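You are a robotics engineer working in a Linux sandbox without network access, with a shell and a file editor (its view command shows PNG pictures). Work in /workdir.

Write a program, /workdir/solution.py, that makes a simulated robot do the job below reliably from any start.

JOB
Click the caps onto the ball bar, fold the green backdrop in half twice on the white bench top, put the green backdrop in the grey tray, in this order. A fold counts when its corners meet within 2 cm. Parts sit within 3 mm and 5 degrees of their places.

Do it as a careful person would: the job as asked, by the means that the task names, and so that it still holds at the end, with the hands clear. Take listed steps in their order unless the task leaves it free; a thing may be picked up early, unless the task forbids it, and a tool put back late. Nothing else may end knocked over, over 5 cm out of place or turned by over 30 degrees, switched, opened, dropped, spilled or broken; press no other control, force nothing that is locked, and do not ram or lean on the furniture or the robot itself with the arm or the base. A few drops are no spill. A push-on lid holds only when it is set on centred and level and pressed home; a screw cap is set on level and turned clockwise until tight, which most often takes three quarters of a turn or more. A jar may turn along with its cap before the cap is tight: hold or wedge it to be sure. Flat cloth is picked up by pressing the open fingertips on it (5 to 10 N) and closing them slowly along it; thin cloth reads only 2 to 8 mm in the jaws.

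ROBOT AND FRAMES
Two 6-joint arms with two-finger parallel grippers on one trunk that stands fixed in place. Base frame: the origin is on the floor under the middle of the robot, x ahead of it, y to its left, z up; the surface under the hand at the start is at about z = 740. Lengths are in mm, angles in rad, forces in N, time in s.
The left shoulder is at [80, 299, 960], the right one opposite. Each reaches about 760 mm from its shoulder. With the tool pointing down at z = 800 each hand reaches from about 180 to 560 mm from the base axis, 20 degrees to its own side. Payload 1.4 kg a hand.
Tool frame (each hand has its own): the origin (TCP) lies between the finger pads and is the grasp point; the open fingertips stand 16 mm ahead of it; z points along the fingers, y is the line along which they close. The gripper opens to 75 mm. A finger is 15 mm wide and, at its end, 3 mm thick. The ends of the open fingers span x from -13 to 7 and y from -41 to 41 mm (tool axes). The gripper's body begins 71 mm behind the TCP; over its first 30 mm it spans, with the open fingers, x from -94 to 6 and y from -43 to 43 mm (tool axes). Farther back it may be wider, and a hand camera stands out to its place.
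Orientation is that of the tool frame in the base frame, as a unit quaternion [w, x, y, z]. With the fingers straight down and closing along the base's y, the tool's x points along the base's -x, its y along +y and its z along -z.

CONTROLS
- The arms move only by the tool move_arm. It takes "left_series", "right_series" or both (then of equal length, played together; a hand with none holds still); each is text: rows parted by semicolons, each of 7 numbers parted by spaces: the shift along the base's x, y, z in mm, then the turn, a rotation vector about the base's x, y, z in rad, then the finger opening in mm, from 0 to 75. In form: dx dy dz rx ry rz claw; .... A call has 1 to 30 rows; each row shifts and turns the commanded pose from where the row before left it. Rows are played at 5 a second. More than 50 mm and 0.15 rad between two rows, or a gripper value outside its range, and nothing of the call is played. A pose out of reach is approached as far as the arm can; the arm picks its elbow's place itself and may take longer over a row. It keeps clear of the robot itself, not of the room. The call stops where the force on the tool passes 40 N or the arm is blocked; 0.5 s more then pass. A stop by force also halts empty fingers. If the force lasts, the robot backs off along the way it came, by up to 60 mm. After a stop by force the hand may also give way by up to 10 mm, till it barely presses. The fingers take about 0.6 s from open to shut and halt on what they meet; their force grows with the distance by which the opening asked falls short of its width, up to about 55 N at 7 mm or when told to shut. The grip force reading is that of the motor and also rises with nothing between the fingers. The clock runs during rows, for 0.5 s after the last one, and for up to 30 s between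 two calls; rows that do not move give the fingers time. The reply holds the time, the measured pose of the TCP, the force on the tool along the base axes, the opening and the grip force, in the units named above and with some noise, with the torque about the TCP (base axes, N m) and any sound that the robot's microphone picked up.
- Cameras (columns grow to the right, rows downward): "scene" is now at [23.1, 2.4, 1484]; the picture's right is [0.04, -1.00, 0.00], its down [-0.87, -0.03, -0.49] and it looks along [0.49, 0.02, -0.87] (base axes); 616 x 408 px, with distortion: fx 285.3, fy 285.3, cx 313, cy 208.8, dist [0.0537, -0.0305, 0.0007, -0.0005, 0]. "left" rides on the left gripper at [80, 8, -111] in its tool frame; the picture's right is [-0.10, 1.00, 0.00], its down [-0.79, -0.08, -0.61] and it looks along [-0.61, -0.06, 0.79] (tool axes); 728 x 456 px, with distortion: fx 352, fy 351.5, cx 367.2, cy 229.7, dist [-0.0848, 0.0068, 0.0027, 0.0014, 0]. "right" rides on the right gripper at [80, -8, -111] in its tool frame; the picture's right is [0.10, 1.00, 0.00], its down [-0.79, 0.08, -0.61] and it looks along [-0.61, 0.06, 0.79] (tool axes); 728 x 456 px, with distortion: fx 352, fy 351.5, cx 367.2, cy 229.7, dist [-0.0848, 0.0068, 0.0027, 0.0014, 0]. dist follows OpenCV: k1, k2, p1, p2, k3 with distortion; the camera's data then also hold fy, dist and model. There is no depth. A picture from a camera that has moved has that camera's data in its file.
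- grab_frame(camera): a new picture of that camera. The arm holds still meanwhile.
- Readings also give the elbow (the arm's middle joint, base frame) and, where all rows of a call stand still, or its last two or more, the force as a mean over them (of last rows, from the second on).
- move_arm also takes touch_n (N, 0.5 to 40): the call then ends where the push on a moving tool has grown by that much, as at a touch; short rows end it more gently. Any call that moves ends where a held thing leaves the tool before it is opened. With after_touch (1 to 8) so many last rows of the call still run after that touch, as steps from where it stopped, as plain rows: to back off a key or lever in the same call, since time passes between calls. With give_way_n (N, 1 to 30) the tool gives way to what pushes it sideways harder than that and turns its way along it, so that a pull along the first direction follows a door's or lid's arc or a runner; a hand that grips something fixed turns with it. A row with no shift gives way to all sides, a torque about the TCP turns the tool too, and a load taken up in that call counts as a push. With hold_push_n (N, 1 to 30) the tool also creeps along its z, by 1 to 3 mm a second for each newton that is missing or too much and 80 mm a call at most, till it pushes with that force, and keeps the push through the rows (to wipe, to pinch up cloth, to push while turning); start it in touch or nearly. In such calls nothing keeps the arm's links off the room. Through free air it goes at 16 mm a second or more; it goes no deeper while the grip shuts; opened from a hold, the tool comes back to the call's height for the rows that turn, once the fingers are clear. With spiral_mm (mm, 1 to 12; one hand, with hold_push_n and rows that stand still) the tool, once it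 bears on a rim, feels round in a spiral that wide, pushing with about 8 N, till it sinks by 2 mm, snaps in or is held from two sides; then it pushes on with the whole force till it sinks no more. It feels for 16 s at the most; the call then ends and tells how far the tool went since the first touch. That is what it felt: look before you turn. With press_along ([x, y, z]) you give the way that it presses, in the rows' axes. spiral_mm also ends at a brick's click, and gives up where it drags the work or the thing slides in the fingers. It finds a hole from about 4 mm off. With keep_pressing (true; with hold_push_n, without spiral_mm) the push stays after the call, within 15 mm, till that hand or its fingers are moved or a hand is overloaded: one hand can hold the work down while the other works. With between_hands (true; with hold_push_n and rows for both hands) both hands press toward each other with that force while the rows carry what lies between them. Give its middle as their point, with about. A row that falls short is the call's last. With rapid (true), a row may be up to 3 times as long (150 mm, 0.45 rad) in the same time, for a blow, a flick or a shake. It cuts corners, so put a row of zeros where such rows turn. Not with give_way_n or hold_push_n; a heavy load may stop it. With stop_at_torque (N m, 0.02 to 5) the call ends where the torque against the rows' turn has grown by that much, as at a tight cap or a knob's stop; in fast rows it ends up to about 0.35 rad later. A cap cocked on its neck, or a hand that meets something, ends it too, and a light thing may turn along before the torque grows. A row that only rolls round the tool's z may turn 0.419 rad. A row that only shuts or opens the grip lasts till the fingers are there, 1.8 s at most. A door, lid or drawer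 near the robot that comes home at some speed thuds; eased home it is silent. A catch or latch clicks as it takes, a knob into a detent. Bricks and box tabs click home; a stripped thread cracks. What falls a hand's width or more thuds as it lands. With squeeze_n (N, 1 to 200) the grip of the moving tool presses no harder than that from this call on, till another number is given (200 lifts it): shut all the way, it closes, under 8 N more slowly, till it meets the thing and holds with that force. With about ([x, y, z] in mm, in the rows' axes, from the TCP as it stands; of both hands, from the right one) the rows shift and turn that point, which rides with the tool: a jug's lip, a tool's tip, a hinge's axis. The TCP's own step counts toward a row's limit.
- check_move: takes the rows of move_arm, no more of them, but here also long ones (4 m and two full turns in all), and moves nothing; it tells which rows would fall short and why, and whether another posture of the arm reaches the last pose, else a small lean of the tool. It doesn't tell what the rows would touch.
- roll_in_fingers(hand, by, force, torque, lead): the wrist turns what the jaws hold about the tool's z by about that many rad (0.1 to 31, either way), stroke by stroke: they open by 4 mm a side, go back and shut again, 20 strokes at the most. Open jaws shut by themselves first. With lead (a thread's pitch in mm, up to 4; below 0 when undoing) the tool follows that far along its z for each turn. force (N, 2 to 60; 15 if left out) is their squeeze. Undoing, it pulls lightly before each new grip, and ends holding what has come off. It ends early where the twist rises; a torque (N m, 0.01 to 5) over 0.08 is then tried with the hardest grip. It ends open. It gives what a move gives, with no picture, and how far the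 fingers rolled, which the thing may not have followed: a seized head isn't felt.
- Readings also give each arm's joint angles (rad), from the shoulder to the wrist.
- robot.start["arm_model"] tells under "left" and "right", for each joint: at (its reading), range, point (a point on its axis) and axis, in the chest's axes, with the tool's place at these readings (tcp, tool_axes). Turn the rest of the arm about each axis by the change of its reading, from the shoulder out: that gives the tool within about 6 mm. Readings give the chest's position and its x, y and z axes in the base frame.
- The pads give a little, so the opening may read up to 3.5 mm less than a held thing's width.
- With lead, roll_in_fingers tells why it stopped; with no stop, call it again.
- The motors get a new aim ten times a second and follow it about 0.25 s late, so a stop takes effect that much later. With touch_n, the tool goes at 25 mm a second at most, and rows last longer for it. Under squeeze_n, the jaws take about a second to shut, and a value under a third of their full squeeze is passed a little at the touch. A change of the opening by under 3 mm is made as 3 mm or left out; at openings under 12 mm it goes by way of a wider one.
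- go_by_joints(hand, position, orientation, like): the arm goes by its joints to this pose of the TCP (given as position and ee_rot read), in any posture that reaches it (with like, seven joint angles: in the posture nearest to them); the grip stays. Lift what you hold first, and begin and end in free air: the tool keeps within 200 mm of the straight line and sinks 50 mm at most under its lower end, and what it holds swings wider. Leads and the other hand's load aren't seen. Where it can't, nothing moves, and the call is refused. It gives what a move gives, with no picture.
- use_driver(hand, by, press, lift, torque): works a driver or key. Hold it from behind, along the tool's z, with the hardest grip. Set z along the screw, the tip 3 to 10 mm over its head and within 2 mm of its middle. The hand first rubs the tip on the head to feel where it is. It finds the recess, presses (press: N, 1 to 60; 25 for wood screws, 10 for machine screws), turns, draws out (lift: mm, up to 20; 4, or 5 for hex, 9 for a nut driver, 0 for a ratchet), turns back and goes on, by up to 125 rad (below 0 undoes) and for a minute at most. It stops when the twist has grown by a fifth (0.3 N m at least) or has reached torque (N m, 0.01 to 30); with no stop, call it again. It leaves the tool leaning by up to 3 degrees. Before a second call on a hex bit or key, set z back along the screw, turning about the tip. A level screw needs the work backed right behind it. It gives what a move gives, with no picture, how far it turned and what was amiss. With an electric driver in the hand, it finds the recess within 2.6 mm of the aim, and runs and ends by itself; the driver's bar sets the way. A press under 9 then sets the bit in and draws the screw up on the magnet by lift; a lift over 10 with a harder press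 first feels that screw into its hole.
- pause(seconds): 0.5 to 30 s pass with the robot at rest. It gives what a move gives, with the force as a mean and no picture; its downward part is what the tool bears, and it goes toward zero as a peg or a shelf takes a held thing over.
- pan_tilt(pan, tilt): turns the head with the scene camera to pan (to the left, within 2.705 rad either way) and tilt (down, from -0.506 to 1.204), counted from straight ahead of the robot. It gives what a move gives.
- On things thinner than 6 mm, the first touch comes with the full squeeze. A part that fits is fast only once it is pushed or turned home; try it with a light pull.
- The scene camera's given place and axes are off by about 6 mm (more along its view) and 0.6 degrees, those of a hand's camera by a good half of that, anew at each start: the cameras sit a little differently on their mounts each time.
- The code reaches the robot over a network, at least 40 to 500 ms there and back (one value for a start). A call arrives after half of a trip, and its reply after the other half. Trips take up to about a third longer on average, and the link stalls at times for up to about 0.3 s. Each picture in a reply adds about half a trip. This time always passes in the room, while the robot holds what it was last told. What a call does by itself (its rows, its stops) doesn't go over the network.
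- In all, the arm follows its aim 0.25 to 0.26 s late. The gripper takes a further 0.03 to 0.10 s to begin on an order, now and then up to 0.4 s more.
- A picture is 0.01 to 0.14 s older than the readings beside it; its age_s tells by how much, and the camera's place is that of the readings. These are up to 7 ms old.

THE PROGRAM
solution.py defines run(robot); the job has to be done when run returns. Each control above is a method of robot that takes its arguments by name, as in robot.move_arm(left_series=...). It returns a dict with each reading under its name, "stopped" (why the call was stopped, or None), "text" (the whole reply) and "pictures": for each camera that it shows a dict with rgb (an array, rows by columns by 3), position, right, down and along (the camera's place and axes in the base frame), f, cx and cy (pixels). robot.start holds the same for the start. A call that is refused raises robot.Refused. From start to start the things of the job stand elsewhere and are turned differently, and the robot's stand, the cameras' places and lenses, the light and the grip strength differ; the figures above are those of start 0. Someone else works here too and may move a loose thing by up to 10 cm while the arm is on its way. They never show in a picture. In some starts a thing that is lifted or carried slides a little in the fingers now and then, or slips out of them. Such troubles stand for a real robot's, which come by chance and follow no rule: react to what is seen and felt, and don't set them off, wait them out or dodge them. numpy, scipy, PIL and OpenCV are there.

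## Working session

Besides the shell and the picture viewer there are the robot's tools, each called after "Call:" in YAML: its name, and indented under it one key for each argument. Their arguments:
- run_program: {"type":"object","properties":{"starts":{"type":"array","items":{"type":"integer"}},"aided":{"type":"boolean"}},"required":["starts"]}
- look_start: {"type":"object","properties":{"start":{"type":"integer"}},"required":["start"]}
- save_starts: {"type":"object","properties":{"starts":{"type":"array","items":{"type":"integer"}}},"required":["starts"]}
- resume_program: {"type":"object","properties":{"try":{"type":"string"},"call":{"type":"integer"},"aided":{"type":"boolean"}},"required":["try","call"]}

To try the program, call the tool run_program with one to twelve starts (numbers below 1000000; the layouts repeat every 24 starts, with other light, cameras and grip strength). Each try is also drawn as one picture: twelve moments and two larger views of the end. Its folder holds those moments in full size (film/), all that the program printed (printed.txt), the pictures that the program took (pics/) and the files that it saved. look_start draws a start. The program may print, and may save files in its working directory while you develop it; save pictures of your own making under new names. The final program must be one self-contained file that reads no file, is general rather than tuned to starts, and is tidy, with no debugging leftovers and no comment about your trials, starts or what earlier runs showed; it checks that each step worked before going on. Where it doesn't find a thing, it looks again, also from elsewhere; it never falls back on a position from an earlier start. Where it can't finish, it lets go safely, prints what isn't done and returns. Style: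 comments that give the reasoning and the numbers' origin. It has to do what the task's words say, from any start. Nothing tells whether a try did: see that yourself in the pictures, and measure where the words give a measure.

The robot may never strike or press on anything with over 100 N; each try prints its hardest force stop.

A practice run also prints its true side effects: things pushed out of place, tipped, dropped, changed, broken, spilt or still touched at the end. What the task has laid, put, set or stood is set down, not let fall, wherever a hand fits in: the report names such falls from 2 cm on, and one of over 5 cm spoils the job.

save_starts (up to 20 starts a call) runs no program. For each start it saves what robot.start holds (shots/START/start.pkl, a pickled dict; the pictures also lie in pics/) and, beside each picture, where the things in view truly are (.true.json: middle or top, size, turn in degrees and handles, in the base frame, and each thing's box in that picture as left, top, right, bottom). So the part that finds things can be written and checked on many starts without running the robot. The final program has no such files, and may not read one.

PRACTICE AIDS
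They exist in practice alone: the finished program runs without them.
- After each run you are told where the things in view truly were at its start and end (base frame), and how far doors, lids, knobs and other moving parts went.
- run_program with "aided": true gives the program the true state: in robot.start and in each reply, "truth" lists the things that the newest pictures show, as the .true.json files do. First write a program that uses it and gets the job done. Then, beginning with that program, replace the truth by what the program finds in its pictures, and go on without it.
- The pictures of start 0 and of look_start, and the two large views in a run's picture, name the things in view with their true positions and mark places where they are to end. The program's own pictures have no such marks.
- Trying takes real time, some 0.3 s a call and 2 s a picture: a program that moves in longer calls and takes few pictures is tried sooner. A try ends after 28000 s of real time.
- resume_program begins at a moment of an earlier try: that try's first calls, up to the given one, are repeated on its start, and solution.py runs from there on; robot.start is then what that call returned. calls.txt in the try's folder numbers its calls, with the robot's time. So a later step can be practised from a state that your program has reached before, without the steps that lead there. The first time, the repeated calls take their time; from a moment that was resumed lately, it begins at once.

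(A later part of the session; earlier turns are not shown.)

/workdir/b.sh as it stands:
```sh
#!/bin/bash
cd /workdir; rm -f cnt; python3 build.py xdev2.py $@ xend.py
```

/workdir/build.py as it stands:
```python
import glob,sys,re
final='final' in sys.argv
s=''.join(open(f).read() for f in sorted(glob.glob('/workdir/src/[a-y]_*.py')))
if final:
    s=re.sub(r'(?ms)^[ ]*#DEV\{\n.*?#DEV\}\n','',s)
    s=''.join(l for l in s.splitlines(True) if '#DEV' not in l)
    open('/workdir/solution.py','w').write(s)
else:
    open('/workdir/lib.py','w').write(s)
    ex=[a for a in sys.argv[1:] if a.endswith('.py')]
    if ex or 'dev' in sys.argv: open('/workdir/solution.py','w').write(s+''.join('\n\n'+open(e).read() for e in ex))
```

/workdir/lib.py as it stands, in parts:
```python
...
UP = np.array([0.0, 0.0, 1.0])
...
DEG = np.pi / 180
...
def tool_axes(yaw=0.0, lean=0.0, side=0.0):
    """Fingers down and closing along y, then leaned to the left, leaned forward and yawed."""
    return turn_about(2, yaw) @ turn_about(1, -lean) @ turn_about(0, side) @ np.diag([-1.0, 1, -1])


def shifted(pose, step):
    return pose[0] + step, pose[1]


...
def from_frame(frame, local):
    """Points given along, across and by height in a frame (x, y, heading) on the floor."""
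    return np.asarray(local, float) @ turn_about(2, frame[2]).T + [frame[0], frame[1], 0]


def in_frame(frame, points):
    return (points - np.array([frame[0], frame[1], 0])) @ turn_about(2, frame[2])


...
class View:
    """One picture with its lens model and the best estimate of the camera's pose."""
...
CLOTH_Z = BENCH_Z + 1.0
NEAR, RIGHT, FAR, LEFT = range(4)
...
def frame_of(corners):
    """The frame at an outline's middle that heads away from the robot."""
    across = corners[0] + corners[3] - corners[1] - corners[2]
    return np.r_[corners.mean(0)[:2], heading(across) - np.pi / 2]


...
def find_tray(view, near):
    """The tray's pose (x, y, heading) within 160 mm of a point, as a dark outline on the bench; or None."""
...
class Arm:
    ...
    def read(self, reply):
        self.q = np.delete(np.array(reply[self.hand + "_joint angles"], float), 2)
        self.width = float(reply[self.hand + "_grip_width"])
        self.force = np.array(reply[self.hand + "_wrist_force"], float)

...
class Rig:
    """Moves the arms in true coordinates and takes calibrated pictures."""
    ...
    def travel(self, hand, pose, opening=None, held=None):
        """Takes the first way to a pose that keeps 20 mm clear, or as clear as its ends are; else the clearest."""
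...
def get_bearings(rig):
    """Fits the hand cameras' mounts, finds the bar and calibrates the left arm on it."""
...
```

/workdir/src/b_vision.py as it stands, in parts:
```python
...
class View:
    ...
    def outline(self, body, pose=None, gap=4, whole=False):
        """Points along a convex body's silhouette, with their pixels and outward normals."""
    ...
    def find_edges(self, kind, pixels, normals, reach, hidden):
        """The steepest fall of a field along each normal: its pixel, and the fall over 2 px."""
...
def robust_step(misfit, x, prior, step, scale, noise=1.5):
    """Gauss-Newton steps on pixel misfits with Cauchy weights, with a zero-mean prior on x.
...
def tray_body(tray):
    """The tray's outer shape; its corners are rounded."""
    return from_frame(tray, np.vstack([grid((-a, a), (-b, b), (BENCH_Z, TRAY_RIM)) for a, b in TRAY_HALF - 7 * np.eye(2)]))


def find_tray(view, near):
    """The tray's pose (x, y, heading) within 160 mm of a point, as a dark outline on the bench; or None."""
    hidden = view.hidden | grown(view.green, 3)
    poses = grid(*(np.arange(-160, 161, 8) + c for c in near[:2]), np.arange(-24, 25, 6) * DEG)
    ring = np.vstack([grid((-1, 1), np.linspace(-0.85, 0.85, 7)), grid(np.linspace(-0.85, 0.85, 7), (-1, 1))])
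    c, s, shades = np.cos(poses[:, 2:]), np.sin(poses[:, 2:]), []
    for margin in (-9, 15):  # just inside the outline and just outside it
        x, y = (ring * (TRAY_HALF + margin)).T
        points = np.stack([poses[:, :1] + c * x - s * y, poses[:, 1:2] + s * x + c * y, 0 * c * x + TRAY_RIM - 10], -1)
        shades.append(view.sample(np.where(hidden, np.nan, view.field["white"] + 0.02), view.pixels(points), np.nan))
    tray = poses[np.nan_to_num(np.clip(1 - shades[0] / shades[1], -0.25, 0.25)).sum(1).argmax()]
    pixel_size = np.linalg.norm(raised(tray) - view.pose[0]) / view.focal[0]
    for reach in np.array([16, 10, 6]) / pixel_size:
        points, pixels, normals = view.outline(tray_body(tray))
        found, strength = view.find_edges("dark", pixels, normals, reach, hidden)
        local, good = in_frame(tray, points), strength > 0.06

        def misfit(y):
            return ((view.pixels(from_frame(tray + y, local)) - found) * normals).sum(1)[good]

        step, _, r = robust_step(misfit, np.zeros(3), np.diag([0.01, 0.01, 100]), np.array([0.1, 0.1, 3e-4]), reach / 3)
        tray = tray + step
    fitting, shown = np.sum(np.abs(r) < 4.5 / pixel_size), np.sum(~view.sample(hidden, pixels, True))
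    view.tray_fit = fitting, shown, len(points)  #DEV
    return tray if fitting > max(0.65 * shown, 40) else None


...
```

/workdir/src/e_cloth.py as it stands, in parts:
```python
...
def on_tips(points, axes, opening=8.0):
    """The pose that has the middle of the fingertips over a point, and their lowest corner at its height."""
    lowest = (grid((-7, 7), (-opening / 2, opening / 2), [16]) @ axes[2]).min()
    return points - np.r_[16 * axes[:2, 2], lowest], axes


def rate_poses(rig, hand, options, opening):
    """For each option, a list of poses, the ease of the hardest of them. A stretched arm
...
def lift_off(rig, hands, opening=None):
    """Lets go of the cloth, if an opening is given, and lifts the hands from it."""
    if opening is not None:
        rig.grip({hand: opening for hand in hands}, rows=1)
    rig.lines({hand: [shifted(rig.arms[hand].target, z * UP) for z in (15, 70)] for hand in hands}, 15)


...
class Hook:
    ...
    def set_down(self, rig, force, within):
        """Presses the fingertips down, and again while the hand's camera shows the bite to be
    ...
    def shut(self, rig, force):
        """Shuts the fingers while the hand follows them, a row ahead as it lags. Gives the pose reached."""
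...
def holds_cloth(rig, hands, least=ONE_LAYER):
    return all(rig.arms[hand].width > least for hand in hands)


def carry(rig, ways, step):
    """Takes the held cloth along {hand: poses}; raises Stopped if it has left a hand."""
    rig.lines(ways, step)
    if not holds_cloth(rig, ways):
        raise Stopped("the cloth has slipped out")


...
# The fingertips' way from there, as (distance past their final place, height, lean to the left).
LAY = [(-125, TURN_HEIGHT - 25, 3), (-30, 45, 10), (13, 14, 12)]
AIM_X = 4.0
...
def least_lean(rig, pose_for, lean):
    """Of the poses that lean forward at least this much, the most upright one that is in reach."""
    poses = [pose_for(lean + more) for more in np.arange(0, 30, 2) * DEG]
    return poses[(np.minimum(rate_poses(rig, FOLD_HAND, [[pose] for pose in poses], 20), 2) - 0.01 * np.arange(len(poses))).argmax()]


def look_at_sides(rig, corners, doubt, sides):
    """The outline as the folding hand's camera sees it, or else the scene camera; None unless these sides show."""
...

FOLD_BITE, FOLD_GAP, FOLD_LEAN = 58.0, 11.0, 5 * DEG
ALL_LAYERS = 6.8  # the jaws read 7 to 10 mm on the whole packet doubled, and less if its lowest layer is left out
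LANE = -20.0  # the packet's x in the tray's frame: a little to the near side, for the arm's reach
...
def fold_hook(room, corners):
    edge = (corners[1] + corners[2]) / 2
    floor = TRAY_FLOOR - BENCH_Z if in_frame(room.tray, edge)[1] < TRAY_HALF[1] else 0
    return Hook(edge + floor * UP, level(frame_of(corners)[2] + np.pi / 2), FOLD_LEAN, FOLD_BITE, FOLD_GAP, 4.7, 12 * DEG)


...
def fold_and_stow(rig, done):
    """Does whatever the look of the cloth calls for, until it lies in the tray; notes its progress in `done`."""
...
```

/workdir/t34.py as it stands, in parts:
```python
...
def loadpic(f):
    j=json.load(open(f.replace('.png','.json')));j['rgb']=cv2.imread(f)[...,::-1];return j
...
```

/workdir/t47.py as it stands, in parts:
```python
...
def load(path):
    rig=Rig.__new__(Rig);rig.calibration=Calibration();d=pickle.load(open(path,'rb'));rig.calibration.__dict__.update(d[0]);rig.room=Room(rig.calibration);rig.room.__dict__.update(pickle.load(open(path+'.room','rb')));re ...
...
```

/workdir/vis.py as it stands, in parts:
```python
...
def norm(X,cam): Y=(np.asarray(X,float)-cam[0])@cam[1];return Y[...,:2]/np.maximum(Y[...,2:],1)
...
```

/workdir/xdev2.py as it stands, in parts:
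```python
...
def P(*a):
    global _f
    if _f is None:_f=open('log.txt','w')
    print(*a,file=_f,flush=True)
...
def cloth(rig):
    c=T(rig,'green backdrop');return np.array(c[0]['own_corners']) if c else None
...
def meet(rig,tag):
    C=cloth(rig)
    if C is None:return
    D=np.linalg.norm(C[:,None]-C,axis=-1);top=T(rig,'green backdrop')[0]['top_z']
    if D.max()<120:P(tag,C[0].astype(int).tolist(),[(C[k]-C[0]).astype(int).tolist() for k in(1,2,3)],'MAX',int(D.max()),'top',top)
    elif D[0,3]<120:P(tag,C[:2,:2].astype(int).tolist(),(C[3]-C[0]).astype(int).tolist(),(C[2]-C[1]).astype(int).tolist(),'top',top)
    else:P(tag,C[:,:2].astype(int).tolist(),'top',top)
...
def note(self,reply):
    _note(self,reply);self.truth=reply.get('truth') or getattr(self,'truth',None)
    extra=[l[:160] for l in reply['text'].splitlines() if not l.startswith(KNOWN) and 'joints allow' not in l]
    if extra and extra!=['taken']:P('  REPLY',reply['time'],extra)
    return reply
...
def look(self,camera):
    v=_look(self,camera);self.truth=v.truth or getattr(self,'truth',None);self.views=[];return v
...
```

View /workdir/v/a.png

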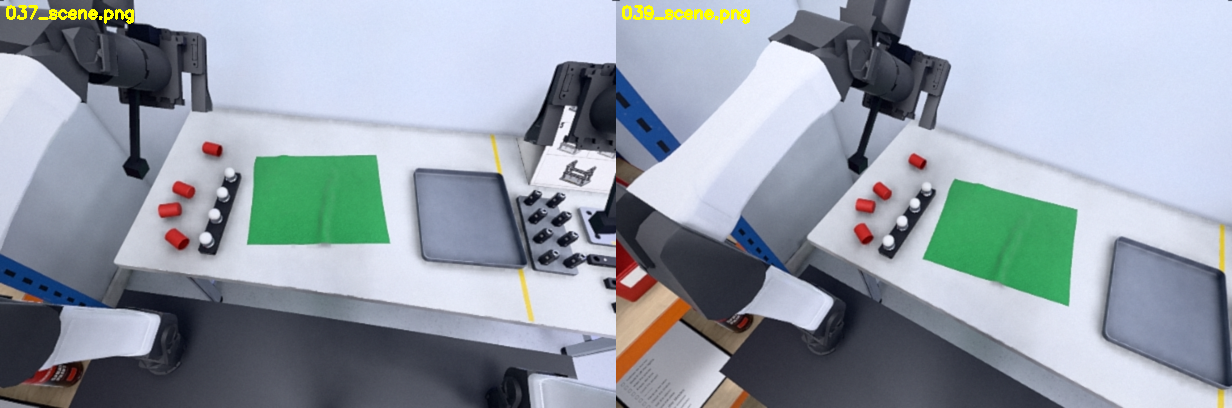

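```bash
cd /workdir && grep -l find_tray t*.py; cat $(grep -l find_tray t*.py | tail -1); sed -n '/^class View/,/^def /p' src/b_vision.py | cut -c1-170; ls shots | wc -l
```

```text
t43.py
from t34 import *
import time
ims=[]
for r in sorted(glob.glob('runs/08[0-2]_*')+['runs/079_start0']):
    r=r[5:];cal=calof(r,'cal.pkl');f=sorted(glob.glob(f'runs/{r}/pics/*scene.png'),key=lambda f:int(f.split('/')[-1].split('_')[0]))[-1]
    v=viewof(cal,f);room=Room(cal);room.frame=cal.bar.copy();t=time.time()
    tray=find_tray(v,from_frame(room.frame,[60,-630,0]));t1=time.time()-t
    C,fill=find_cloth(v,room.inside_bench);C2,seen=fit_outline(v,C,12)
    s=int(r.split('start')[1]);th={}
    for g in glob.glob(f'shots/{s}/pics/*.true.json'):
        for t in json.load(open(g))['things']:th.setdefault(t['name'],t)
    TC=np.array(th['green backdrop']['own_corners'])
    print(r,tray is not None and tray/[1,1,DEG],round(v.tray_fit[0],2),np.round(np.median(v.tray_fit[1]),2),round(t1,2),th.get('grey tray',{}).get('centre'),size_of(C),round(fill,2),size_of(C2),seen,(C2-TC)[:,:2].ravel(),lies_at(v,C2),lies_at(v,C2+[15,0,0]),cal.bar/[1,1,DEG])
class View:
    """One picture with its lens model and the best estimate of the camera's pose."""

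    def __init__(self, camera, picture):
        self.camera = camera
        self.rgb = np.asarray(picture["rgb"])
        self.focal = np.array([picture["f"], picture.get("fy", picture["f"])], float)
        self.centre = np.array([picture["cx"], picture["cy"]], float)
        self.dist = np.array(picture.get("dist", np.zeros(5)), float)
        u, _, v = np.linalg.svd(np.array([picture[k] for k in ("right", "down", "along")], float).T)
        self.read_pose = (np.array(picture["position"], float), u @ v)
        self.pose = self.read_pose
        self.hidden = np.zeros(self.rgb.shape[:2], bool)
        r, g, b = cv2.split(cv2.GaussianBlur(self.rgb.astype(np.float32) / 255, (0, 0), 0.8))
        # Each field is high inside the kind of thing it is named for.
        self.field = {"red": r - np.maximum(g, b), "green": g - np.maximum(r, b),
                      "dark": -np.maximum(r, np.maximum(g, b)), "white": np.minimum(r, np.minimum(g, b))}
        # Ratios do not change with the light; the 0.1 keeps grain in black things out.
        self.red = self.field["red"] > 0.3 * (r + 0.1)
        self.green = self.field["green"] > 0.14 * (g + 0.1)

    def flat(self, points, pose=None):
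        """Undistorted image coordinates (x / z, y / z) of points in space."""
        position, axes = self.pose if pose is None else pose
        local = (points - position) @ axes
        return local[..., :2] / np.maximum(local[..., 2:], 1.0)

    def distort(self, flat):
        k1, k2, p1, p2, k3 = self.dist
        x, y = np.moveaxis(flat, -1, 0)
        r = np.minimum(x * x + y * y, 2.0)  # the polynomial folds back outside the picture
        gain = 1 + r * (k1 + r * (k2 + r * k3))
        skew = np.minimum(1, 2.0 / (x * x + y * y + 1e-9))
        bent = np.stack([x * gain + skew * (2 * p1 * x * y + p2 * (3 * x * x + y * y)),
                         y * gain + skew * (2 * p2 * x * y + p1 * (x * x + 3 * y * y))], -1)
        return np.clip(bent * self.focal + self.centre, -5000, 5000)

    def pixels(self, points, pose=None):
        return self.distort(self.flat(points, pose))

    def on_plane(self, pixels, z):
        """Where the rays through these pixels meet the level z."""
        pixels = np.asarray(pixels, float)
        flat = (pixels - self.centre) / self.focal
        for _ in range(8):
            flat = flat + (pixels - self.distort(flat)) / self.focal
        ray = np.concatenate([flat, np.ones_like(flat[..., :1])], -1) @ self.pose[1].T
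        return self.pose[0] + ray * (z - self.pose[0][2]) / np.minimum(ray[..., 2:], -0.02)

    @staticmethod
    def sample(image, pixels, outside):
        """The image's values at the nearest pixels."""
        x, y = np.moveaxis(np.rint(pixels).astype(int), -1, 0)
        inside = (x >= 0) & (y >= 0) & (x < image.shape[1]) & (y < image.shape[0])
        return np.where(inside, image[y * inside, x * inside], outside)

    def sees(self, points):
        return ~self.sample(self.hidden, self.pixels(points), True)

    def cover(self, bodies, pose=None, grow=0):
        """The mask of the pixels that these convex bodies (clouds of points) cover."""
        mask = np.zeros(self.hidden.shape, np.uint8)
        for body in bodies:
            rim = self.outline(body, pose, gap=6, whole=True)[1]
            if len(rim):
                cv2.fillPoly(mask, [np.rint(rim).astype(np.int32)], 1)
        return grown(mask, grow)

    def outline(self, body, pose=None, gap=4, whole=False):
        """Points along a convex body's silhouette, with their pixels and outward normals."""
        pose = self.pose if pose is None else pose
        depth = (body - pose[0]) @ pose[1][:, 2]
        body, depth = body[depth > 10], depth[depth > 10]
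        if len(body) < 3:
            return np.zeros((0, 3)), np.zeros((0, 2)), np.zeros((0, 2))
        flat = self.flat(body, pose)
        hull = cv2.convexHull(flat.astype(np.float32), returnPoints=False)[:, 0]
        a, b = hull, np.roll(hull, -1)
        run = np.r_[0, np.cumsum(np.linalg.norm(flat[b] - flat[a], axis=1))]
        spots = np.linspace(0, run[-1], int(min(run[-1] * self.focal[0] / gap, 500)) + 8, endpoint=False)
        if whole:
            spots = np.union1d(spots, run[:-1])
        k = np.clip(np.searchsorted(run, spots, "right") - 1, 0, len(a) - 1)
        a, b, t = a[k], b[k], (spots - run[k]) / (run[k + 1] - run[k] + 1e-12)
        t = t * depth[a] / (t * depth[a] + (1 - t) * depth[b])
        points = body[a] + t[:, None] * (body[b] - body[a])
        here = self.flat(points, pose)
        pixels = self.distort(here)
        tangent = unit(self.distort(here + 1e-3 * unit(flat[b] - flat[a])) - pixels)
        return points, pixels, tangent[:, ::-1] * [1, -1]

    def find_edges(self, kind, pixels, normals, reach, hidden):
        """The steepest fall of a field along each normal: its pixel, and the fall over 2 px."""
        if not len(pixels):
            return pixels, np.zeros(0)
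        steps = np.arange(-reach - 1.5, reach + 1.6, 0.5)
        spots = (pixels[:, None] + steps[:, None] * normals[:, None]).astype(np.float32)
        profile = cv2.remap(self.field[kind], spots[..., 0], spots[..., 1], cv2.INTER_LINEAR,
                            borderMode=cv2.BORDER_REPLICATE)
        blind = self.sample(hidden, spots, True)
        fall = np.where(blind[:, :-4] | blind[:, 4:], 0, profile[:, :-4] - profile[:, 4:])
        k, rows = fall[:, 1:-1].argmax(1) + 1, np.arange(len(fall))
        before, peak, after = fall[rows, k - 1], fall[rows, k], fall[rows, k + 1]
        is_peak = (np.minimum(before, after) > 0) & (peak >= np.maximum(before, after))
        offset = steps[k + 2] + is_peak * 0.25 * (before - after) / np.minimum(before - 2 * peak + after, -1e-6)
        return pixels + offset[:, None] * normals, peak * is_peak


def robust_step(misfit, x, prior, step, scale, noise=1.5):
24
```

```bash
cd /workdir && grep -n "def viewof" -A8 t34.py; grep -n "def look" -A22 src/c_motion.py | cut -c1-160; sed -n '380,402p' src/c_motion.py
```

```text
8:def viewof(cal,f):
9-    cam=f.split('_')[-1][:-4];v=View(cam,loadpic(f))
10-    if cam in SIDE:
11-        o,fa=nominal_mount(cam);ax=v.read_pose[1]@fa.T;v.q=inverse(cam,v.read_pose[0]-ax@o,ax)[0];v.pull=0
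12-    v.pose=cal.camera_pose(v);return v
13-def ortho(v,x0,x1,y0,y1,s=2,z=742):
14-    X,Y=np.meshgrid(np.arange(x1,x0,-1/s),np.arange(y1,y0,-1/s),indexing='ij');p=np.stack([X,Y,0*X+z],-1);px=v.pixels(p).astype(np.float32)
15-    im=cv2.remap(v.rgb[...,::-1].copy(),px[...,0],px[...,1],cv2.INTER_LINEAR)
16-    for x in range(-(-x0//50)*50,x1,50):cv2.line(im,(0,int((x1-x)*s)),(8,int((x1-x)*s)),(0,0,255));cv2.putText(im,str(x),(9,int((x1-x)*s)+4),0,.35,(0,0,255))
302:    def look(self, camera):
303-        reply = self.robot.grab_frame(camera=camera)
304-        self.clicks += "snap" in reply["text"] or "click" in reply["text"]
305-        view = self.as_view(camera, reply["pictures"][camera])
306-        view.truth = reply.get("truth")  #DEV
307-        self.views = getattr(self, "views", []) + [(view, set(self.room.capped))]  #DEV
308-        return view
309-
310-
311-def let_go(rig):
312-    """Sets down whatever the hands hold, where they are, and lifts them clear."""
313-    for hand in SIDE:
314-        rig.anchor(hand)
315-    full = {hand: arm for hand, arm in rig.arms.items() if arm.opening == 0 and arm.width > 0.8}
316-    if full:
317-        try:
318-            rig.lines({hand: [shifted(arm.target, min(BENCH_Z + 30 - arm.target[0][2], 0) * UP)] for hand, arm in full.items()},
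319-                      10, touch_n=15)
320-        except Stopped:
321-            pass  # it has touched down
322-        try:
323-            rig.grip({hand: min(arm.width + 25, OPEN) for hand, arm in full.items()})
324-        except Stopped:
    return used >= count / 2


def get_bearings(rig):
    """Fits the hand cameras' mounts, finds the bar and calibrates the left arm on it."""
    calibration = rig.calibration
    for hand in SIDE:
        calibration.mount[hand] = fit_mount(View(hand, rig.robot.start["pictures"][hand]))[0]
    rig.swing({hand: rig.arms[hand].angles(HOME[hand]) for hand in SIDE})  # straight up, into free air
    for pan, tilt in HEAD_TURNS:
        rig.turn_head(pan, tilt)
        view = rig.look("scene")
        found = find_bar(view)
        if found is not None:
            calibration.set_landmark("bar", found, [15, 15, 3 * DEG])
            if calibration.see_bar(view):
                break
    else:
        raise Failure("the ball bar was not found")
    rig.room.frame = calibration.bar.copy()
    if not calibrate(rig, "left", raised(calibration.bar, BAR_TOP), lambda view: track_bar(rig, view), 7, (290, 360), 1.3):
        raise Failure("the left arm could not be calibrated")
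    rig.room.frame = calibration.bar.copy()
```

```bash
cd /workdir && cat > t53.py <<'E'
# tray finder over saved scene pictures (camera pose as read)
import sys,glob,json,numpy as np
from multiprocessing import Pool
from lib import *
from t34 import loadpic
def truth(s):
    th={}
    for g in glob.glob(f'shots/{s%24}/pics/*.true.json'):
        for t in json.load(open(g))['things']:th.setdefault(t['name'],t)
    return th
def one(f):
    s=int(f.split('start')[1].split('/')[0]);th=truth(s);v=View('scene',loadpic(f))
    t=th.get('grey tray') or th.get('tray');c=np.array(t.get('centre') or t.get('top') or t.get('middle'))
    b=np.array(th['ball bar'].get('centre'))
    r=find_tray(v,b+[30,-630,0])
    return f,None if r is None else (r[:2]-c[:2]).round(),v.tray_fit
if __name__=='__main__':
    F=[]
    for d in sorted(glob.glob('runs/19[5-9]_*')+glob.glob('runs/20[0-9]_*')+glob.glob('runs/21[0-9]_*')):
        L=sorted(glob.glob(d+'/pics/*scene.png'),key=lambda f:int(f.split('/')[-1].split('_')[0]))
        if len(L)>4:F+=[L[2],L[-1],L[-2]]
    R=Pool(8).map(one,F);bad=[r for r in R if r[1] is None or np.abs(r[1]).max()>18]
    print(len(R),len(bad),'min share',np.sort([r[2][0]/max(r[2][1],1) for r in R])[:12].round(2))
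    for r in bad:print(r[0][5:],r[1],[int(x) for x in r[2]])
E
nproc; time python3 t53.py
```

```text
2
165 50 min share [0.2 0.2 0.4 0.4 0.5 0.5 0.5 0.5 0.5 0.5 0.5 0.5]
195_start11/pics/037_scene.png None [47, 87, 87]
195_start11/pics/221_scene.png None [46, 87, 87]
195_start11/pics/200_scene.png None [46, 87, 87]
195_start2/pics/035_scene.png None [50, 97, 97]
195_start2/pics/339_scene.png None [55, 97, 97]
195_start2/pics/335_scene.png None [47, 97, 97]
197_start16/pics/041_scene.png [  5. -21.] [97, 97, 97]
197_start16/pics/341_scene.png [  5. -21.] [97, 97, 97]
197_start16/pics/321_scene.png [  5. -21.] [97, 97, 97]
197_start2/pics/035_scene.png None [51, 97, 97]
197_start2/pics/442_scene.png None [50, 97, 97]
197_start2/pics/422_scene.png None [51, 97, 97]
198_start18/pics/320_scene.png None [35, 91, 91]
198_start18/pics/333_scene.png None [48, 77, 87]
199_start16/pics/351_scene.png [  5. -21.] [94, 96, 97]
199_start16/pics/387_scene.png [  5. -20.] [80, 81, 97]
199_start16/pics/375_scene.png [  5. -20.] [83, 83, 97]
201_start16/pics/040_scene.png [  5. -20.] [97, 97, 97]
201_start16/pics/237_scene.png [  5. -21.] [95, 97, 97]
201_start16/pics/219_scene.png [  5. -21.] [97, 97, 97]
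201_start18/pics/222_scene.png None [18, 89, 89]
201_start19/pics/234_scene.png [-38.   1.] [91, 94, 95]
201_start22/pics/231_scene.png None [45, 78, 78]
201_start22/pics/215_scene.png None [48, 76, 79]
202_start25/pics/038_scene.png None [47, 93, 93]
202_start25/pics/241_scene.png None [46, 92, 93]
202_start25/pics/228_scene.png None [49, 93, 93]
202_start26/pics/037_scene.png None [49, 98, 98]
202_start26/pics/237_scene.png None [45, 95, 98]
202_start26/pics/224_scene.png None [49, 98, 98]
202_start35/pics/036_scene.png None [49, 95, 95]
202_start35/pics/241_scene.png None [47, 91, 95]
202_start35/pics/228_scene.png None [49, 95, 95]
202_start38/pics/035_scene.png None [55, 104, 104]
202_start38/pics/264_scene.png None [52, 104, 104]
202_start38/pics/251_scene.png None [56, 104, 104]
202_start45/pics/035_scene.png None [43, 83, 83]
202_start45/pics/277_scene.png None [43, 83, 83]
202_start45/pics/264_scene.png None [42, 83, 83]
203_start50/pics/035_scene.png [19.  1.] [80, 80, 80]
203_start50/pics/241_scene.png [19.  1.] [80, 80, 80]
203_start50/pics/219_scene.png [19.  1.] [80, 80, 80]
203_start51/pics/248_scene.png None [53, 84, 84]
203_start56/pics/034_scene.png [-3. 25.] [69, 103, 103]
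203_start56/pics/227_scene.png [-3. 25.] [69, 102, 102]
203_start56/pics/205_scene.png [-3. 25.] [74, 103, 103]
203_start57/pics/037_scene.png None [44, 104, 104]
203_start57/pics/041_scene.png None [47, 95, 95]
203_start57/pics/039_scene.png None [72, 123, 126]
203_start61/pics/199_scene.png None [19, 87, 87]
real	0m10.287s
user	0m16.825s
sys	0m2.797s
```

```bash
cd /workdir && sed -i 's/    view.tray_fit = fitting, shown, len(points)  #DEV/    view.tray_fit = fitting, shown, len(points); view.dbg = pixels, found, good  #DEV/' src/b_vision.py && python3 build.py && cat > t54.py <<'E'
from t53 import *
import cv2
ims=[]
for f in sys.argv[1:]:
    f='runs/'+f;s=int(f.split('start')[1].split('/')[0]);th=truth(s);v=View('scene',loadpic(f))
    find_tray(v,np.array(th['ball bar']['centre'])+[30,-630,0]);px,fo,g=v.dbg
    c=px.mean(0).astype(int);x0,y0=np.clip(c-[100,80],0,[416,248]);im=cv2.resize(v.rgb[y0:y0+160,x0:x0+200,::-1],None,fx=2.5,fy=2.5,interpolation=cv2.INTER_CUBIC)
    for p in px:cv2.circle(im,tuple(((p-[x0,y0]+.5)*2.5).astype(int)),1,(0,0,255),-1)
    for p in fo[g]:cv2.circle(im,tuple(((p-[x0,y0]+.5)*2.5).astype(int)),1,(0,255,255),-1)
    ims.append(im)
cv2.imwrite('v/a.png',np.hstack(ims))
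E
python3 t54.py 203_start57/pics/037_scene.png 202_start35/pics/036_scene.png 203_start61/pics/199_scene.png
```

```text
(no output)
```

View /workdir/v/a.png

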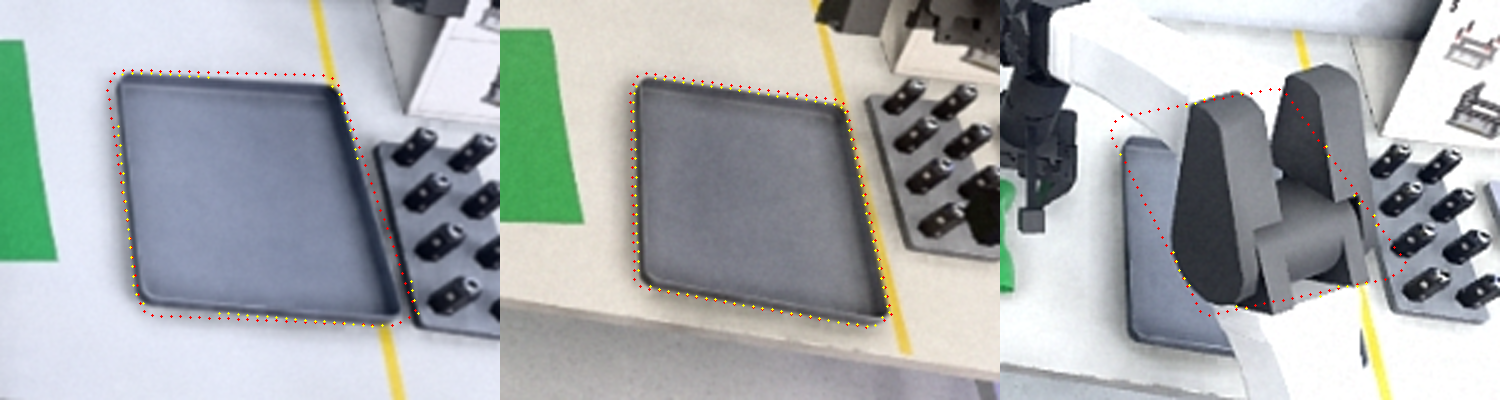

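```bash
cd /workdir && python3 - <<'E'
from t53 import *
for s in range(24):
    th=truth(s);print(s,[(k,th[k].get('size')) for k in ('grey tray','tray','green backdrop','ball bar') if k in th])
print(truth(5)['tray'])
E
```

```text
0 [('grey tray', [250.0, 290.0, 25.0]), ('tray', [244.0, 284.0]), ('green backdrop', None), ('ball bar', [44.0, 260.0, 62.0])]
1 [('grey tray', [250.0, 290.0, 25.0]), ('tray', [244.0, 284.0]), ('green backdrop', None), ('ball bar', [44.0, 260.0, 62.0])]
2 [('tray', [244.0, 284.0]), ('green backdrop', None), ('ball bar', [44.0, 260.0, 62.0])]
3 [('grey tray', [250.0, 290.0, 25.0]), ('tray', [244.0, 284.0]), ('green backdrop', None), ('ball bar', [44.0, 260.0, 62.0])]
4 [('tray', [244.0, 284.0]), ('green backdrop', None), ('ball bar', [44.0, 260.0, 62.0])]
5 [('tray', [244.0, 284.0]), ('green backdrop', None), ('ball bar', [44.0, 260.0, 62.0])]
6 [('grey tray', [250.0, 290.0, 25.0]), ('tray', [244.0, 284.0]), ('green backdrop', None), ('ball bar', [44.0, 260.0, 62.0])]
7 [('tray', [244.0, 284.0]), ('green backdrop', None), ('ball bar', [44.0, 260.0, 62.0])]
8 [('tray', [244.0, 284.0]), ('green backdrop', None), ('ball bar', [44.0, 260.0, 62.0])]
9 [('tray', [244.0, 284.0]), ('green backdrop', None), ('ball bar', [44.0, 260.0, 62.0])]
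10 [('tray', [244.0, 284.0]), ('green backdrop', None), ('ball bar', [44.0, 260.0, 62.0])]
11 [('tray', [244.0, 284.0]), ('green backdrop', None), ('ball bar', [44.0, 260.0, 62.0])]
12 [('tray', [244.0, 284.0]), ('green backdrop', None), ('ball bar', [44.0, 260.0, 62.0])]
13 [('grey tray', [250.0, 290.0, 25.0]), ('tray', [244.0, 284.0]), ('green backdrop', None), ('ball bar', [44.0, 260.0, 62.0])]
14 [('grey tray', [250.0, 290.0, 25.0]), ('tray', [244.0, 284.0]), ('green backdrop', None), ('ball bar', [44.0, 260.0, 62.0])]
15 [('tray', [244.0, 284.0]), ('green backdrop', None), ('ball bar', [44.0, 260.0, 62.0])]
16 [('tray', [244.0, 284.0]), ('green backdrop', None), ('ball bar', [44.0, 260.0, 62.0])]
17 [('grey tray', [250.0, 290.0, 25.0]), ('tray', [244.0, 284.0]), ('green backdrop', None), ('ball bar', [44.0, 260.0, 62.0])]
18 [('tray', [244.0, 284.0]), ('green backdrop', None), ('ball bar', [44.0, 260.0, 62.0])]
19 [('tray', [244.0, 284.0]), ('green backdrop', None), ('ball bar', [44.0, 260.0, 62.0])]
20 [('tray', [244.0, 284.0]), ('green backdrop', None), ('ball bar', [44.0, 260.0, 62.0])]
21 [('tray', [244.0, 284.0]), ('green backdrop', None), ('ball bar', [44.0, 260.0, 62.0])]
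22 [('tray', [244.0, 284.0]), ('green backdrop', None), ('ball bar', [44.0, 260.0, 62.0])]
23 [('tray', [244.0, 284.0]), ('green backdrop', None), ('ball bar', [44.0, 260.0, 62.0])]
{'name': 'tray', 'top': [395.0, -358.0, 744.0], 'size': [244.0, 284.0], 'yaw': -84.0}
```

```bash
cd /workdir && python3 - <<'E'
s=open('src/b_vision.py').read()
a=s.index("    for reach in np.array([16, 10, 6]) / pixel_size:");b=s.index("    fitting, shown = np.sum(np.abs(r) < 4.5")
s=s[:a]+'''    scale = 1.0  # at the picture's edge, a slight error of the camera's axes changes sizes by some per cent
    for reach in np.array([18, 12, 8]) / pixel_size:
        points, pixels, normals = view.outline(from_frame(tray, in_frame(tray, tray_body(tray)) * [scale, scale, 1]))
        found, strength = view.find_edges("dark", pixels, normals, reach, hidden)
        local, good = in_frame(tray, points), strength > 0.06

        def misfit(y):
            return ((view.pixels(from_frame(tray + y[:3], local * [1 + y[3], 1 + y[3], 1])) - found) * normals).sum(1)[good]

        step, _, r = robust_step(misfit, np.zeros(4), np.diag([0.01, 0.01, 100, 2500]), np.array([0.1, 0.1, 3e-4, 3e-4]), reach / 3)
        tray, scale = tray + step[:3], scale + step[3]
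'''+s[b:]
s=s.replace("view.tray_fit = fitting, shown, len(points);","view.tray_fit = int(fitting), int(shown), round(100 * scale);")
open('src/b_vision.py','w').write(s)
E
python3 build.py; sed -i 's/>18\]/>30]/' t53.py; python3 t53.py; grep -h "tray scene" runs/203_start*/log.txt | awk 'NR%9==1' | cut -c1-90 | head -14
```

```text
165 5 min share [0.2 0.2 0.5 0.6 0.8 0.8 0.8 0.8 0.8 0.9 0.9 0.9]
198_start18/pics/320_scene.png None [39, 87, 94]
198_start18/pics/333_scene.png None [49, 77, 100]
201_start18/pics/222_scene.png None [18, 87, 98]
201_start19/pics/234_scene.png [-38.   1.] [87, 94, 101]
203_start61/pics/199_scene.png None [18, 87, 100]
  tray scene [ 569.7 -269.9    5.4] (np.int64(79), np.int64(81), 81)
  tray scene [ 533.3 -232.5   -0.8] (np.int64(80), np.int64(84), 84)
  tray scene [ 533.6 -342.1    0.1] (np.int64(100), np.int64(102), 102)
  tray scene [ 391.3 -358.     5.7] (np.int64(115), np.int64(118), 118)
  tray scene [ 555.3 -382.2    3.1] (np.int64(83), np.int64(85), 85)
  tray scene False (np.int64(63), np.int64(101), 101)
  tray scene [ 434.7 -346.2  -12.8] (np.int64(78), np.int64(93), 93)
  tray scene [ 525.3 -404.8   -1.8] (np.int64(89), np.int64(94), 94)
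  tray scene [ 548.5 -311.9   -9. ] (np.int64(85), np.int64(88), 88)
  tray scene [ 485.4 -349.8   -0.3] (np.int64(91), np.int64(92), 92)
```

```bash
cd /workdir && ls runs/203_start54/film runs/203_start54 | tr '\n' ' '; cat runs/203_start54/printed.txt | head -5; sed -n '/^class Arm/,/^def let_go/p' src/c_motion.py | cut -c1-175
```

```text
runs/203_start54: calls.txt film film.png log.txt pics printed.txt solution.py state0.pkl state0.pkl.room state1.pkl state1.pkl.room state3.pkl state3.pkl.room state4.pkl state4.pkl.room state5.pkl state5.pkl.room state6.pkl state6.pkl.room state7.pkl state7.pkl.room  runs/203_start54/film: 00_0s.png 01_21s.png 02_42s.png 03_61s.png 04_89s.png 05_120s.png 06_145s.png 07_173s.png 08_209s.png 09_246s.png 10_286s.png 11_332s.png class Arm:
    """One arm's readings, and what it was last told."""

    def __init__(self, hand, calibration, reply):
        self.hand, self.calibration = hand, calibration
        self.read(reply)
        self.goal = self.q  # the motor angles wanted
        self.lead = np.zeros(6)  # the command's lead over them
        self.told = forward(hand, self.q)  # move_arm's rows count from this pose
        self.adrift = False  # True while `told` is only a guess
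        self.opening = OPEN

    def read(self, reply):
        self.q = np.delete(np.array(reply[self.hand + "_joint angles"], float), 2)
        self.width = float(reply[self.hand + "_grip_width"])
        self.force = np.array(reply[self.hand + "_wrist_force"], float)

    @property
    def band(self):
        """How far short of its command each joint stops, as measured in slow sweeps.

        Every command leads the wanted angle by that much. At the shoulder and the elbow,
        the friction grows with the lever of the hand's weight.
        """
        points, _, (tip, _) = arm_chain(self.hand, self.goal)
        shoulder, elbow = np.linalg.norm(((points[4] + tip) / 2 - points[1:3])[:, :2], axis=1)
        return np.array([0.4, 0.25 + 0.0032 * shoulder, 0.35 + 0.0022 * elbow, 1.2, 1.05, 0.72]) * DEG

    @property
    def pull(self):
        """For each joint, from -1 to 1, which way its motor pulls."""
        return np.clip((self.goal + self.lead - self.q) / (0.5 * self.band), -1, 1)

    @property
    def pose(self):
        """Where the tool truly is."""
        return self.calibration.tool_pose(self.hand, self.q, self.pull)

    @property
    def target(self):
        """Where the tool is meant to be."""
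        return self.calibration.tool_pose(self.hand, self.goal, np.clip(self.lead / self.band, -1, 1))

    def angles(self, pose):
        return unstretched(self.calibration.motor_angles(self.hand, pose)[0])

    def give(self, force):
        """How far the commands must lead the joints for the tool to push with this force."""
        points, axes, (tip, _) = arm_chain(self.hand, self.goal)
        return np.cross(axes, tip - points) @ force / STIFFNESS

    def rows_to(self, command, opening):
        """The rows that take the commanded pose to these joint angles."""
        pose = forward(self.hand, command)
        shift, spin = pose[0] - self.told[0], turn_between(self.told[1], pose[1])
        self.told, self.opening = pose, opening
        return np.r_[shift, spin, opening]

    def step_to(self, q, opening, extra=0.0):
        """The row for one step of a path; `extra` is added to the command, to push."""
        band = self.band
        self.lead = np.clip(self.lead + 8 * (q - self.goal), -band, band)
        self.goal = q
        return self.rows_to(q + self.lead + extra, opening)


class Rig:
    """Moves the arms in true coordinates and takes calibrated pictures."""

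    def __init__(self, robot):
        self.robot = robot
        self.calibration = Calibration()
        self.room = Room(self.calibration)
        self.arms = {hand: Arm(hand, self.calibration, robot.start) for hand in SIDE}
        self.reply = robot.start
        self.clicks = 0
        self.head = None

    def note(self, reply):
        self.reply = reply
        self.clicks += "snap" in reply["text"] or "click" in reply["text"]
        for arm in self.arms.values():
            arm.read(reply)
        return reply

    def play(self, rows, **options):
        """Plays {hand: rows} together, splitting rows that are too long for move_arm."""
        count = max(len(series) for series in rows.values())
        table = np.array([list(series) + [np.r_[np.zeros(6), series[-1][6]]] * (count - len(series))
                          for series in rows.values()])
        size = np.maximum(np.linalg.norm(table[..., :3], axis=2) / ROW_SHIFT,
                          np.linalg.norm(table[..., 3:6], axis=2) / ROW_TURN)
        parts = np.maximum(np.ceil(size.max(0)), 1).astype(int)
        table[..., :6] /= parts[:, None]
        table = np.repeat(table, parts, axis=1)
        for first in range(0, table.shape[1], 30):
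            series = {hand + "_series": as_text(part[first:first + 30]) for hand, part in zip(rows, table)}
            self.note(self.robot.move_arm(**series, **options))
            if self.reply["stopped"] or "out of reach" in self.reply["text"]:
                # The robot has changed the commanded pose to about where the arm got to.
                for arm in (self.arms[hand] for hand in rows):
                    arm.lead = arm.lead * ("now the measured one" not in self.reply["text"])
                    arm.goal, arm.told, arm.adrift = arm.q, forward(arm.hand, arm.q + arm.lead), True
                raise Stopped(self.reply["stopped"] or "a pose was out of reach")

    def anchor(self, hand):
        """Makes the commanded pose known again; go_by_joints is the one absolute command."""
        arm = self.arms[hand]
        if arm.adrift:
            q = unstretched(arm.q)
            position, axes = forward(hand, q)
            try:
                reply = self.robot.go_by_joints(
                    hand=hand, position=position.tolist(), like=np.insert(q, 2, 0).tolist(),
                    orientation=np.roll(Rotation.from_matrix(axes).as_quat(), 1).tolist())
            except self.robot.Refused:
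                return
            arm.goal, arm.lead, arm.told, arm.adrift = q, np.zeros(6), (position, axes), bool(reply["stopped"])
            self.note(reply)

    def follow(self, paths, opening=None, **options):
        """Follows {hand: motor angles for each row}."""
        self.play({hand: [self.arms[hand].step_to(q, self.arms[hand].opening if opening is None else opening)
                          for q in path] for hand, path in paths.items()}, **options)

    def lines(self, ways, step=20.0, opening=None, **options):
        """Takes the hands, in step, along straight lines through {hand: poses}, `step` mm to a row."""
        paths = {hand: [] for hand in ways}
        for legs in zip(*(zip([self.arms[hand].target, *poses], poses) for hand, poses in ways.items())):
            size = max(max(np.linalg.norm(b[0] - a[0]), 300 * np.linalg.norm(turn_between(a[1], b[1]))) for a, b in legs)
            count = int(size / step) + 1
            for hand, (a, b) in zip(ways, legs):
                paths[hand] += [self.arms[hand].angles(blend(a, b, (k + 1) / count)) for k in range(count)]
        self.follow({hand: path + path[-1:] for hand, path in paths.items()}, opening, **options)

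    def line(self, hand, *poses, **options):
        self.lines({hand: poses}, **options)

    def joint_path(self, start, end):
        count = int(np.max(np.abs(end - start) / [0.07, 0.08, 0.08, 0.1, 0.12, 0.12])) + 1
        return list(np.linspace(start, end, count + 1)[1:])

    def swing(self, goals, opening=None):
        """Moves in joint space to {hand: motor angles}."""
        for hand in goals:
            self.anchor(hand)
        self.follow({hand: self.joint_path(self.arms[hand].goal, q) + [q] for hand, q in goals.items()}, opening)

    def path_clearance(self, hand, path, opening, held=None, **spared):
        """For each step of a path, the clearance from the room and the other arm; `held` is a cap's centre in tool axes."""
        poses = [self.calibration.tool_pose(hand, q, 0.0) for q in path]
        poses = np.array([p for p, _ in poses]), np.array([r for _, r in poses])
        other = self.arms["left" if hand == "right" else "right"]
        gap = np.minimum(self.room.clearance(hand, poses, opening, **spared),
                         gap_between(body_balls(hand, poses, opening), body_balls(other.hand, other.pose, other.width)) - 30)
        if held is not None:
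            centres = poses[0] + poses[1] @ held
            gap = np.minimum(gap, np.minimum(self.room.distance(centres, **spared), centres[:, 2] - BENCH_Z) - 32)
        return gap

    def allows(self, hand, path):
        """Whether the robot's own planner would follow the path all the way."""
        here, rows = self.arms[hand].told, []
        for k in np.unique(np.linspace(0, len(path) - 1, 30).astype(int)):
            pose = forward(hand, path[k])
            rows.append(np.r_[pose[0] - here[0], turn_between(here[1], pose[1]), self.arms[hand].opening])
            here = pose
        try:
            text = self.robot.check_move(**{hand + "_series": as_text(rows)})["text"]
            if "fall short" in text: P("  CHECK", [l[:110] for l in text.splitlines() if "short" in l]) if not getattr(self, "told", 0) else 0; self.told = "fall short" in tex
            return "fall short" not in text
        except self.robot.Refused:
            return True  # too long to be checked in one go

    def paths_to(self, hand, pose):
        """Ways to a pose in joint space: direct ones first, then higher ones, then roundabout ones."""
        arm = self.arms[hand]
        start, end, inward = arm.target, arm.angles(pose), np.array([0.2, 0, 0, 0, 0, 0])
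        for detour in ("none", "inward", "home"):
            for rise, fall in ((0, 0), (0, 40), (40, 0), (40, 40), (90, 90), (150, 150)):
                a, b = (np.clip(arm.angles(shifted(p, h * UP)), JOINT_LOW + 0.03, JOINT_HIGH - 0.03)
                        for p, h in ((start, rise), (pose, fall)))
                between = {"none": [], "inward": [a + inward, b + inward], "home": [arm.angles(HOME[hand])]}[detour]
                knots = [arm.goal, a, *between, b, end]
                yield [q for c, d in zip(knots, knots[1:]) if np.abs(d - c).max() > 0.02 for q in self.joint_path(c, d)] + [end]

    def travel(self, hand, pose, opening=None, held=None):
        """Takes the first way to a pose that keeps 20 mm clear, or as clear as its ends are; else the clearest."""
        self.anchor(hand)
        arm = self.arms[hand]
        width = max(arm.width, opening or 0)
        ends = self.path_clearance(hand, [arm.goal, arm.angles(pose)], width, held).min() - 2
        tight = []
        for path in self.paths_to(hand, pose):
            gap = self.path_clearance(hand, path, width, held).min()
            if gap < min(20, ends):
                tight.append((gap, path))
            elif self.allows(hand, path):
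                return self.follow({hand: path}, opening)
        P("  TIGHT", ends, [round(g) for g, _ in tight], arm.goal, arm.angles(pose))  #DEV
        for gap, path in sorted(tight, key=lambda way: -way[0]):
            if gap > 2 and self.allows(hand, path):
                return self.follow({hand: path}, opening)
        raise Stopped("there is no clear way")

    def back_off(self, hand):
        """Lifts a hand clear of whatever stopped it, as far as there is room."""
        arm = self.arms[hand]
        for _ in range(2):
            try:
                self.anchor(hand)
                pose = shifted(arm.target, 30 * UP)
                before, after = (self.room.ease(hand, (p[0][None], p[1][None]), arm.width)[0] for p in (arm.target, pose))
                if before < 20 and after > min(before, 2):
                    self.line(hand, pose)
            except Stopped:
                continue

    def go_home(self, *hands):
        for hand in hands:
            if np.linalg.norm(self.arms[hand].target[0] - HOME[hand][0]) > 40:
                self.travel(hand, HOME[hand])

    def settle(self, hand, pose=None, within=1.2, tries=14):
        """Trims the joints' commands until the tool is at the pose. Gives the miss in mm.

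        A joint that is set moving stops again some 0.2 degrees off by chance, so each try
        moves only the set of joints that promises to leave the smallest miss.
        """
        arm = self.arms[hand]
        pose = arm.target if pose is None else pose
        urge = np.zeros(6)  # extra lead for joints that did not budge
        for attempt in range(tries + 1):
            now = arm.pose
            miss = np.r_[pose[0] - now[0], TURN_WEIGHT * turn_between(now[1], pose[1])]
            if np.linalg.norm(miss) < within + 0.2 * attempt or attempt == tries:
                return np.linalg.norm(miss)
            points, axes, (tip, _) = arm_chain(hand, arm.q)
            effect = np.c_[np.cross(axes, tip - points), TURN_WEIGHT * axes].T
            choices = [(chosen, np.linalg.lstsq(effect * chosen, miss, rcond=None)[0]) for chosen in grid(*[(0, 1)] * 6)[1:]]
            chosen, step = min(choices, key=lambda c: np.sum((miss - effect @ c[1]) ** 2) + np.sum((0.15 * DEG * effect * c[0]) ** 2))
            before, held, way = arm.q, arm.goal + arm.lead - arm.q, np.sign(step)
            lead = way * np.maximum(held * way, 0.8 * arm.band) + urge * (held * way > 0) * way
            # The joints left alone get some slack, or they might jump on later.
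            slack = np.clip(held, -0.6 * arm.band, 0.6 * arm.band)
            arm.goal, arm.lead = arm.q + step, np.clip(np.where(chosen, lead, slack), -2 * arm.band, 2 * arm.band)
            self.play({hand: [arm.rows_to(arm.goal + arm.lead, arm.opening), np.r_[np.zeros(6), arm.opening]]})
            urge = 0.1 * arm.band * (chosen * (np.abs(arm.q - before) < 0.04 * DEG))
            self.misses = getattr(self, "misses", []) + [np.linalg.norm(miss)]  #DEV

    def grip(self, openings, rows=3, **options):
        for hand, opening in openings.items():
            self.arms[hand].opening = opening
        self.play({hand: [np.r_[np.zeros(6), opening]] * rows for hand, opening in openings.items()}, **options)

    def turn_head(self, pan, tilt):
        if self.head != (pan, tilt):
            self.head = pan, tilt
            self.note(self.robot.pan_tilt(pan=pan, tilt=tilt))

    def as_view(self, camera, picture):
        view = View(camera, picture)
        if camera in SIDE:
            arm = self.arms[camera]
            offset, facing = nominal_mount(camera)
            axes = view.read_pose[1] @ facing.T  # the camera's data have more digits than the readings
            view.q, view.pull = inverse(camera, view.read_pose[0] - axes @ offset, axes)[0], arm.pull
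            view.hidden = view.cover(gripper_parts(arm.width), self.calibration.mount[camera], 4)
        view.pose = self.calibration.camera_pose(view)
        return view

    def look(self, camera):
        reply = self.robot.grab_frame(camera=camera)
        self.clicks += "snap" in reply["text"] or "click" in reply["text"]
        view = self.as_view(camera, reply["pictures"][camera])
        view.truth = reply.get("truth")  #DEV
        self.views = getattr(self, "views", []) + [(view, set(self.room.capped))]  #DEV
        return view


def let_go(rig):
```

```bash
cd /workdir && sed -i 's/(13, 14, 12)\]/(15, 14, 12)]/; s/FOLD_BITE, FOLD_GAP, FOLD_LEAN = 58.0/FOLD_BITE, FOLD_GAP, FOLD_LEAN = 54.0/' src/e_cloth.py && python3 - <<'E'
s=open('xdev2.py').read()
s=s.replace("P('  REPLY',reply['time'],extra)","P('  REPLY',reply['time'],extra,*([(h,a.force,a.q.round(2).tolist(),a.pose[0]) for h,a in self.arms.items()] if reply['stopped'] else []))")
open('xdev2.py','w').write(s)
E
cat > x88.py <<'E'
R1=[(118,195),(115,172),(43,138),(-35,50),(-60,14)]
RAMPS={'R1':(R1,0,0,10),'R3':([(138,195),(135,172),(33,138),(-50,50),(-75,14)],90,0,10),
 'R0':([(108,193),(104,153),(55,121),(-26,45),(-52,14)],0,0,10),'R2':(R1,0,0,25),'R4':(R1,0,-22,10),'R5':(R1,0,22,10),'R6':([(138,195),(135,172),(33,138),(-50,50),(-75,14)],90,20,10)}
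def stow(rig,corners,least):
    room,opening,h=rig.room,FOLD_BITE+FOLD_GAP,'right'
    rig.travel(h,shifted(fold_hook(room,corners).pose(),80*UP),opening);corners=look_at_sides(rig,corners,20,{RIGHT})
    hook=fold_hook(room,corners);hook.set_down(rig,14,2);hook.shut(rig,14);rig.look(h);meet(rig,f"  slung w{rig.arms[h].width}")
    if not holds_cloth(rig,[h],least):return lift_off(rig,[h],opening)
    def pose(x,y,z,yaw=room.tray[2],side=0):
        return least_lean(rig,lambda lean:on_tips(from_frame(room.tray,[x,y,CLOTH_Z+z]),tool_axes(yaw,lean,side*DEG)),FOLD_LEAN)
    def turned(y,z,side):
        return least_lean(rig,lambda lean:on_tips(from_frame(room.tray,[-y,15,CLOTH_Z+z]),tool_axes(room.tray[2]+np.pi/2,5*DEG,-lean)),side*DEG)
    x,y,_=in_frame(room.tray,hook.pin)
    carry(rig,{h:[pose(x,y-b,z,frame_of(corners)[2]) for b,z in((3,20),(15,110),(25,195))]},15)
    names=list(RAMPS);S=int(__import__('os').getcwd().split('start')[-1])
    for n in names[S%2:2]+names[:S%2]+names[2:]:
        way,yaw,side,step=RAMPS[n]
        poses=[turned(y,z,side) if yaw else pose(LANE,y,z,side=side) for y,z in way]
        ease=rate_poses(rig,h,[poses],20)[0]
        if ease<0:P('  RES',n,'infeasible',round(ease));continue
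        carry(rig,{h:poses[:1]},15);rig.note(rig.robot.pause(seconds=1.5))
        if n in('R1','R3'):rig.look(h);meet(rig,f'  hang {n}')
        carry(rig,{h:poses[1:]},step);rig.look(h)
        e=in_frame(room.tray,cloth(rig));d=(e[1:]-e[0]);k=0 if yaw else 1;sg=-1 if yaw else 1
        P('  RES',n,(sg*d[:,k]).round().astype(int).tolist(),(d[:,1-k]*-sg*-1).round().astype(int).tolist()[:2],'MAX',int(np.linalg.norm(e[:,None]-e,axis=-1).max()),'end',int(sg*e[0,k]),'lean',[round(np.arcsin(p[1][0,2])/DEG) for p in poses[::2]])
        up=[turned(y,z,side) if yaw else pose(LANE,y,z) for y,z in((-40,60),(20,150),(30,195))]
        carry(rig,{h:up},20)
    carry(rig,{h:[pose(LANE,y,z) for y,z in R1]},15);lift_off(rig,[h],26);raise SystemExit
def run(robot):
    rig=Rig(robot);get_bearings(rig)
    try:fold_and_stow(rig,set())
    except SystemExit:pass
E
./b.sh x88.py
```

```text
(no output)
```

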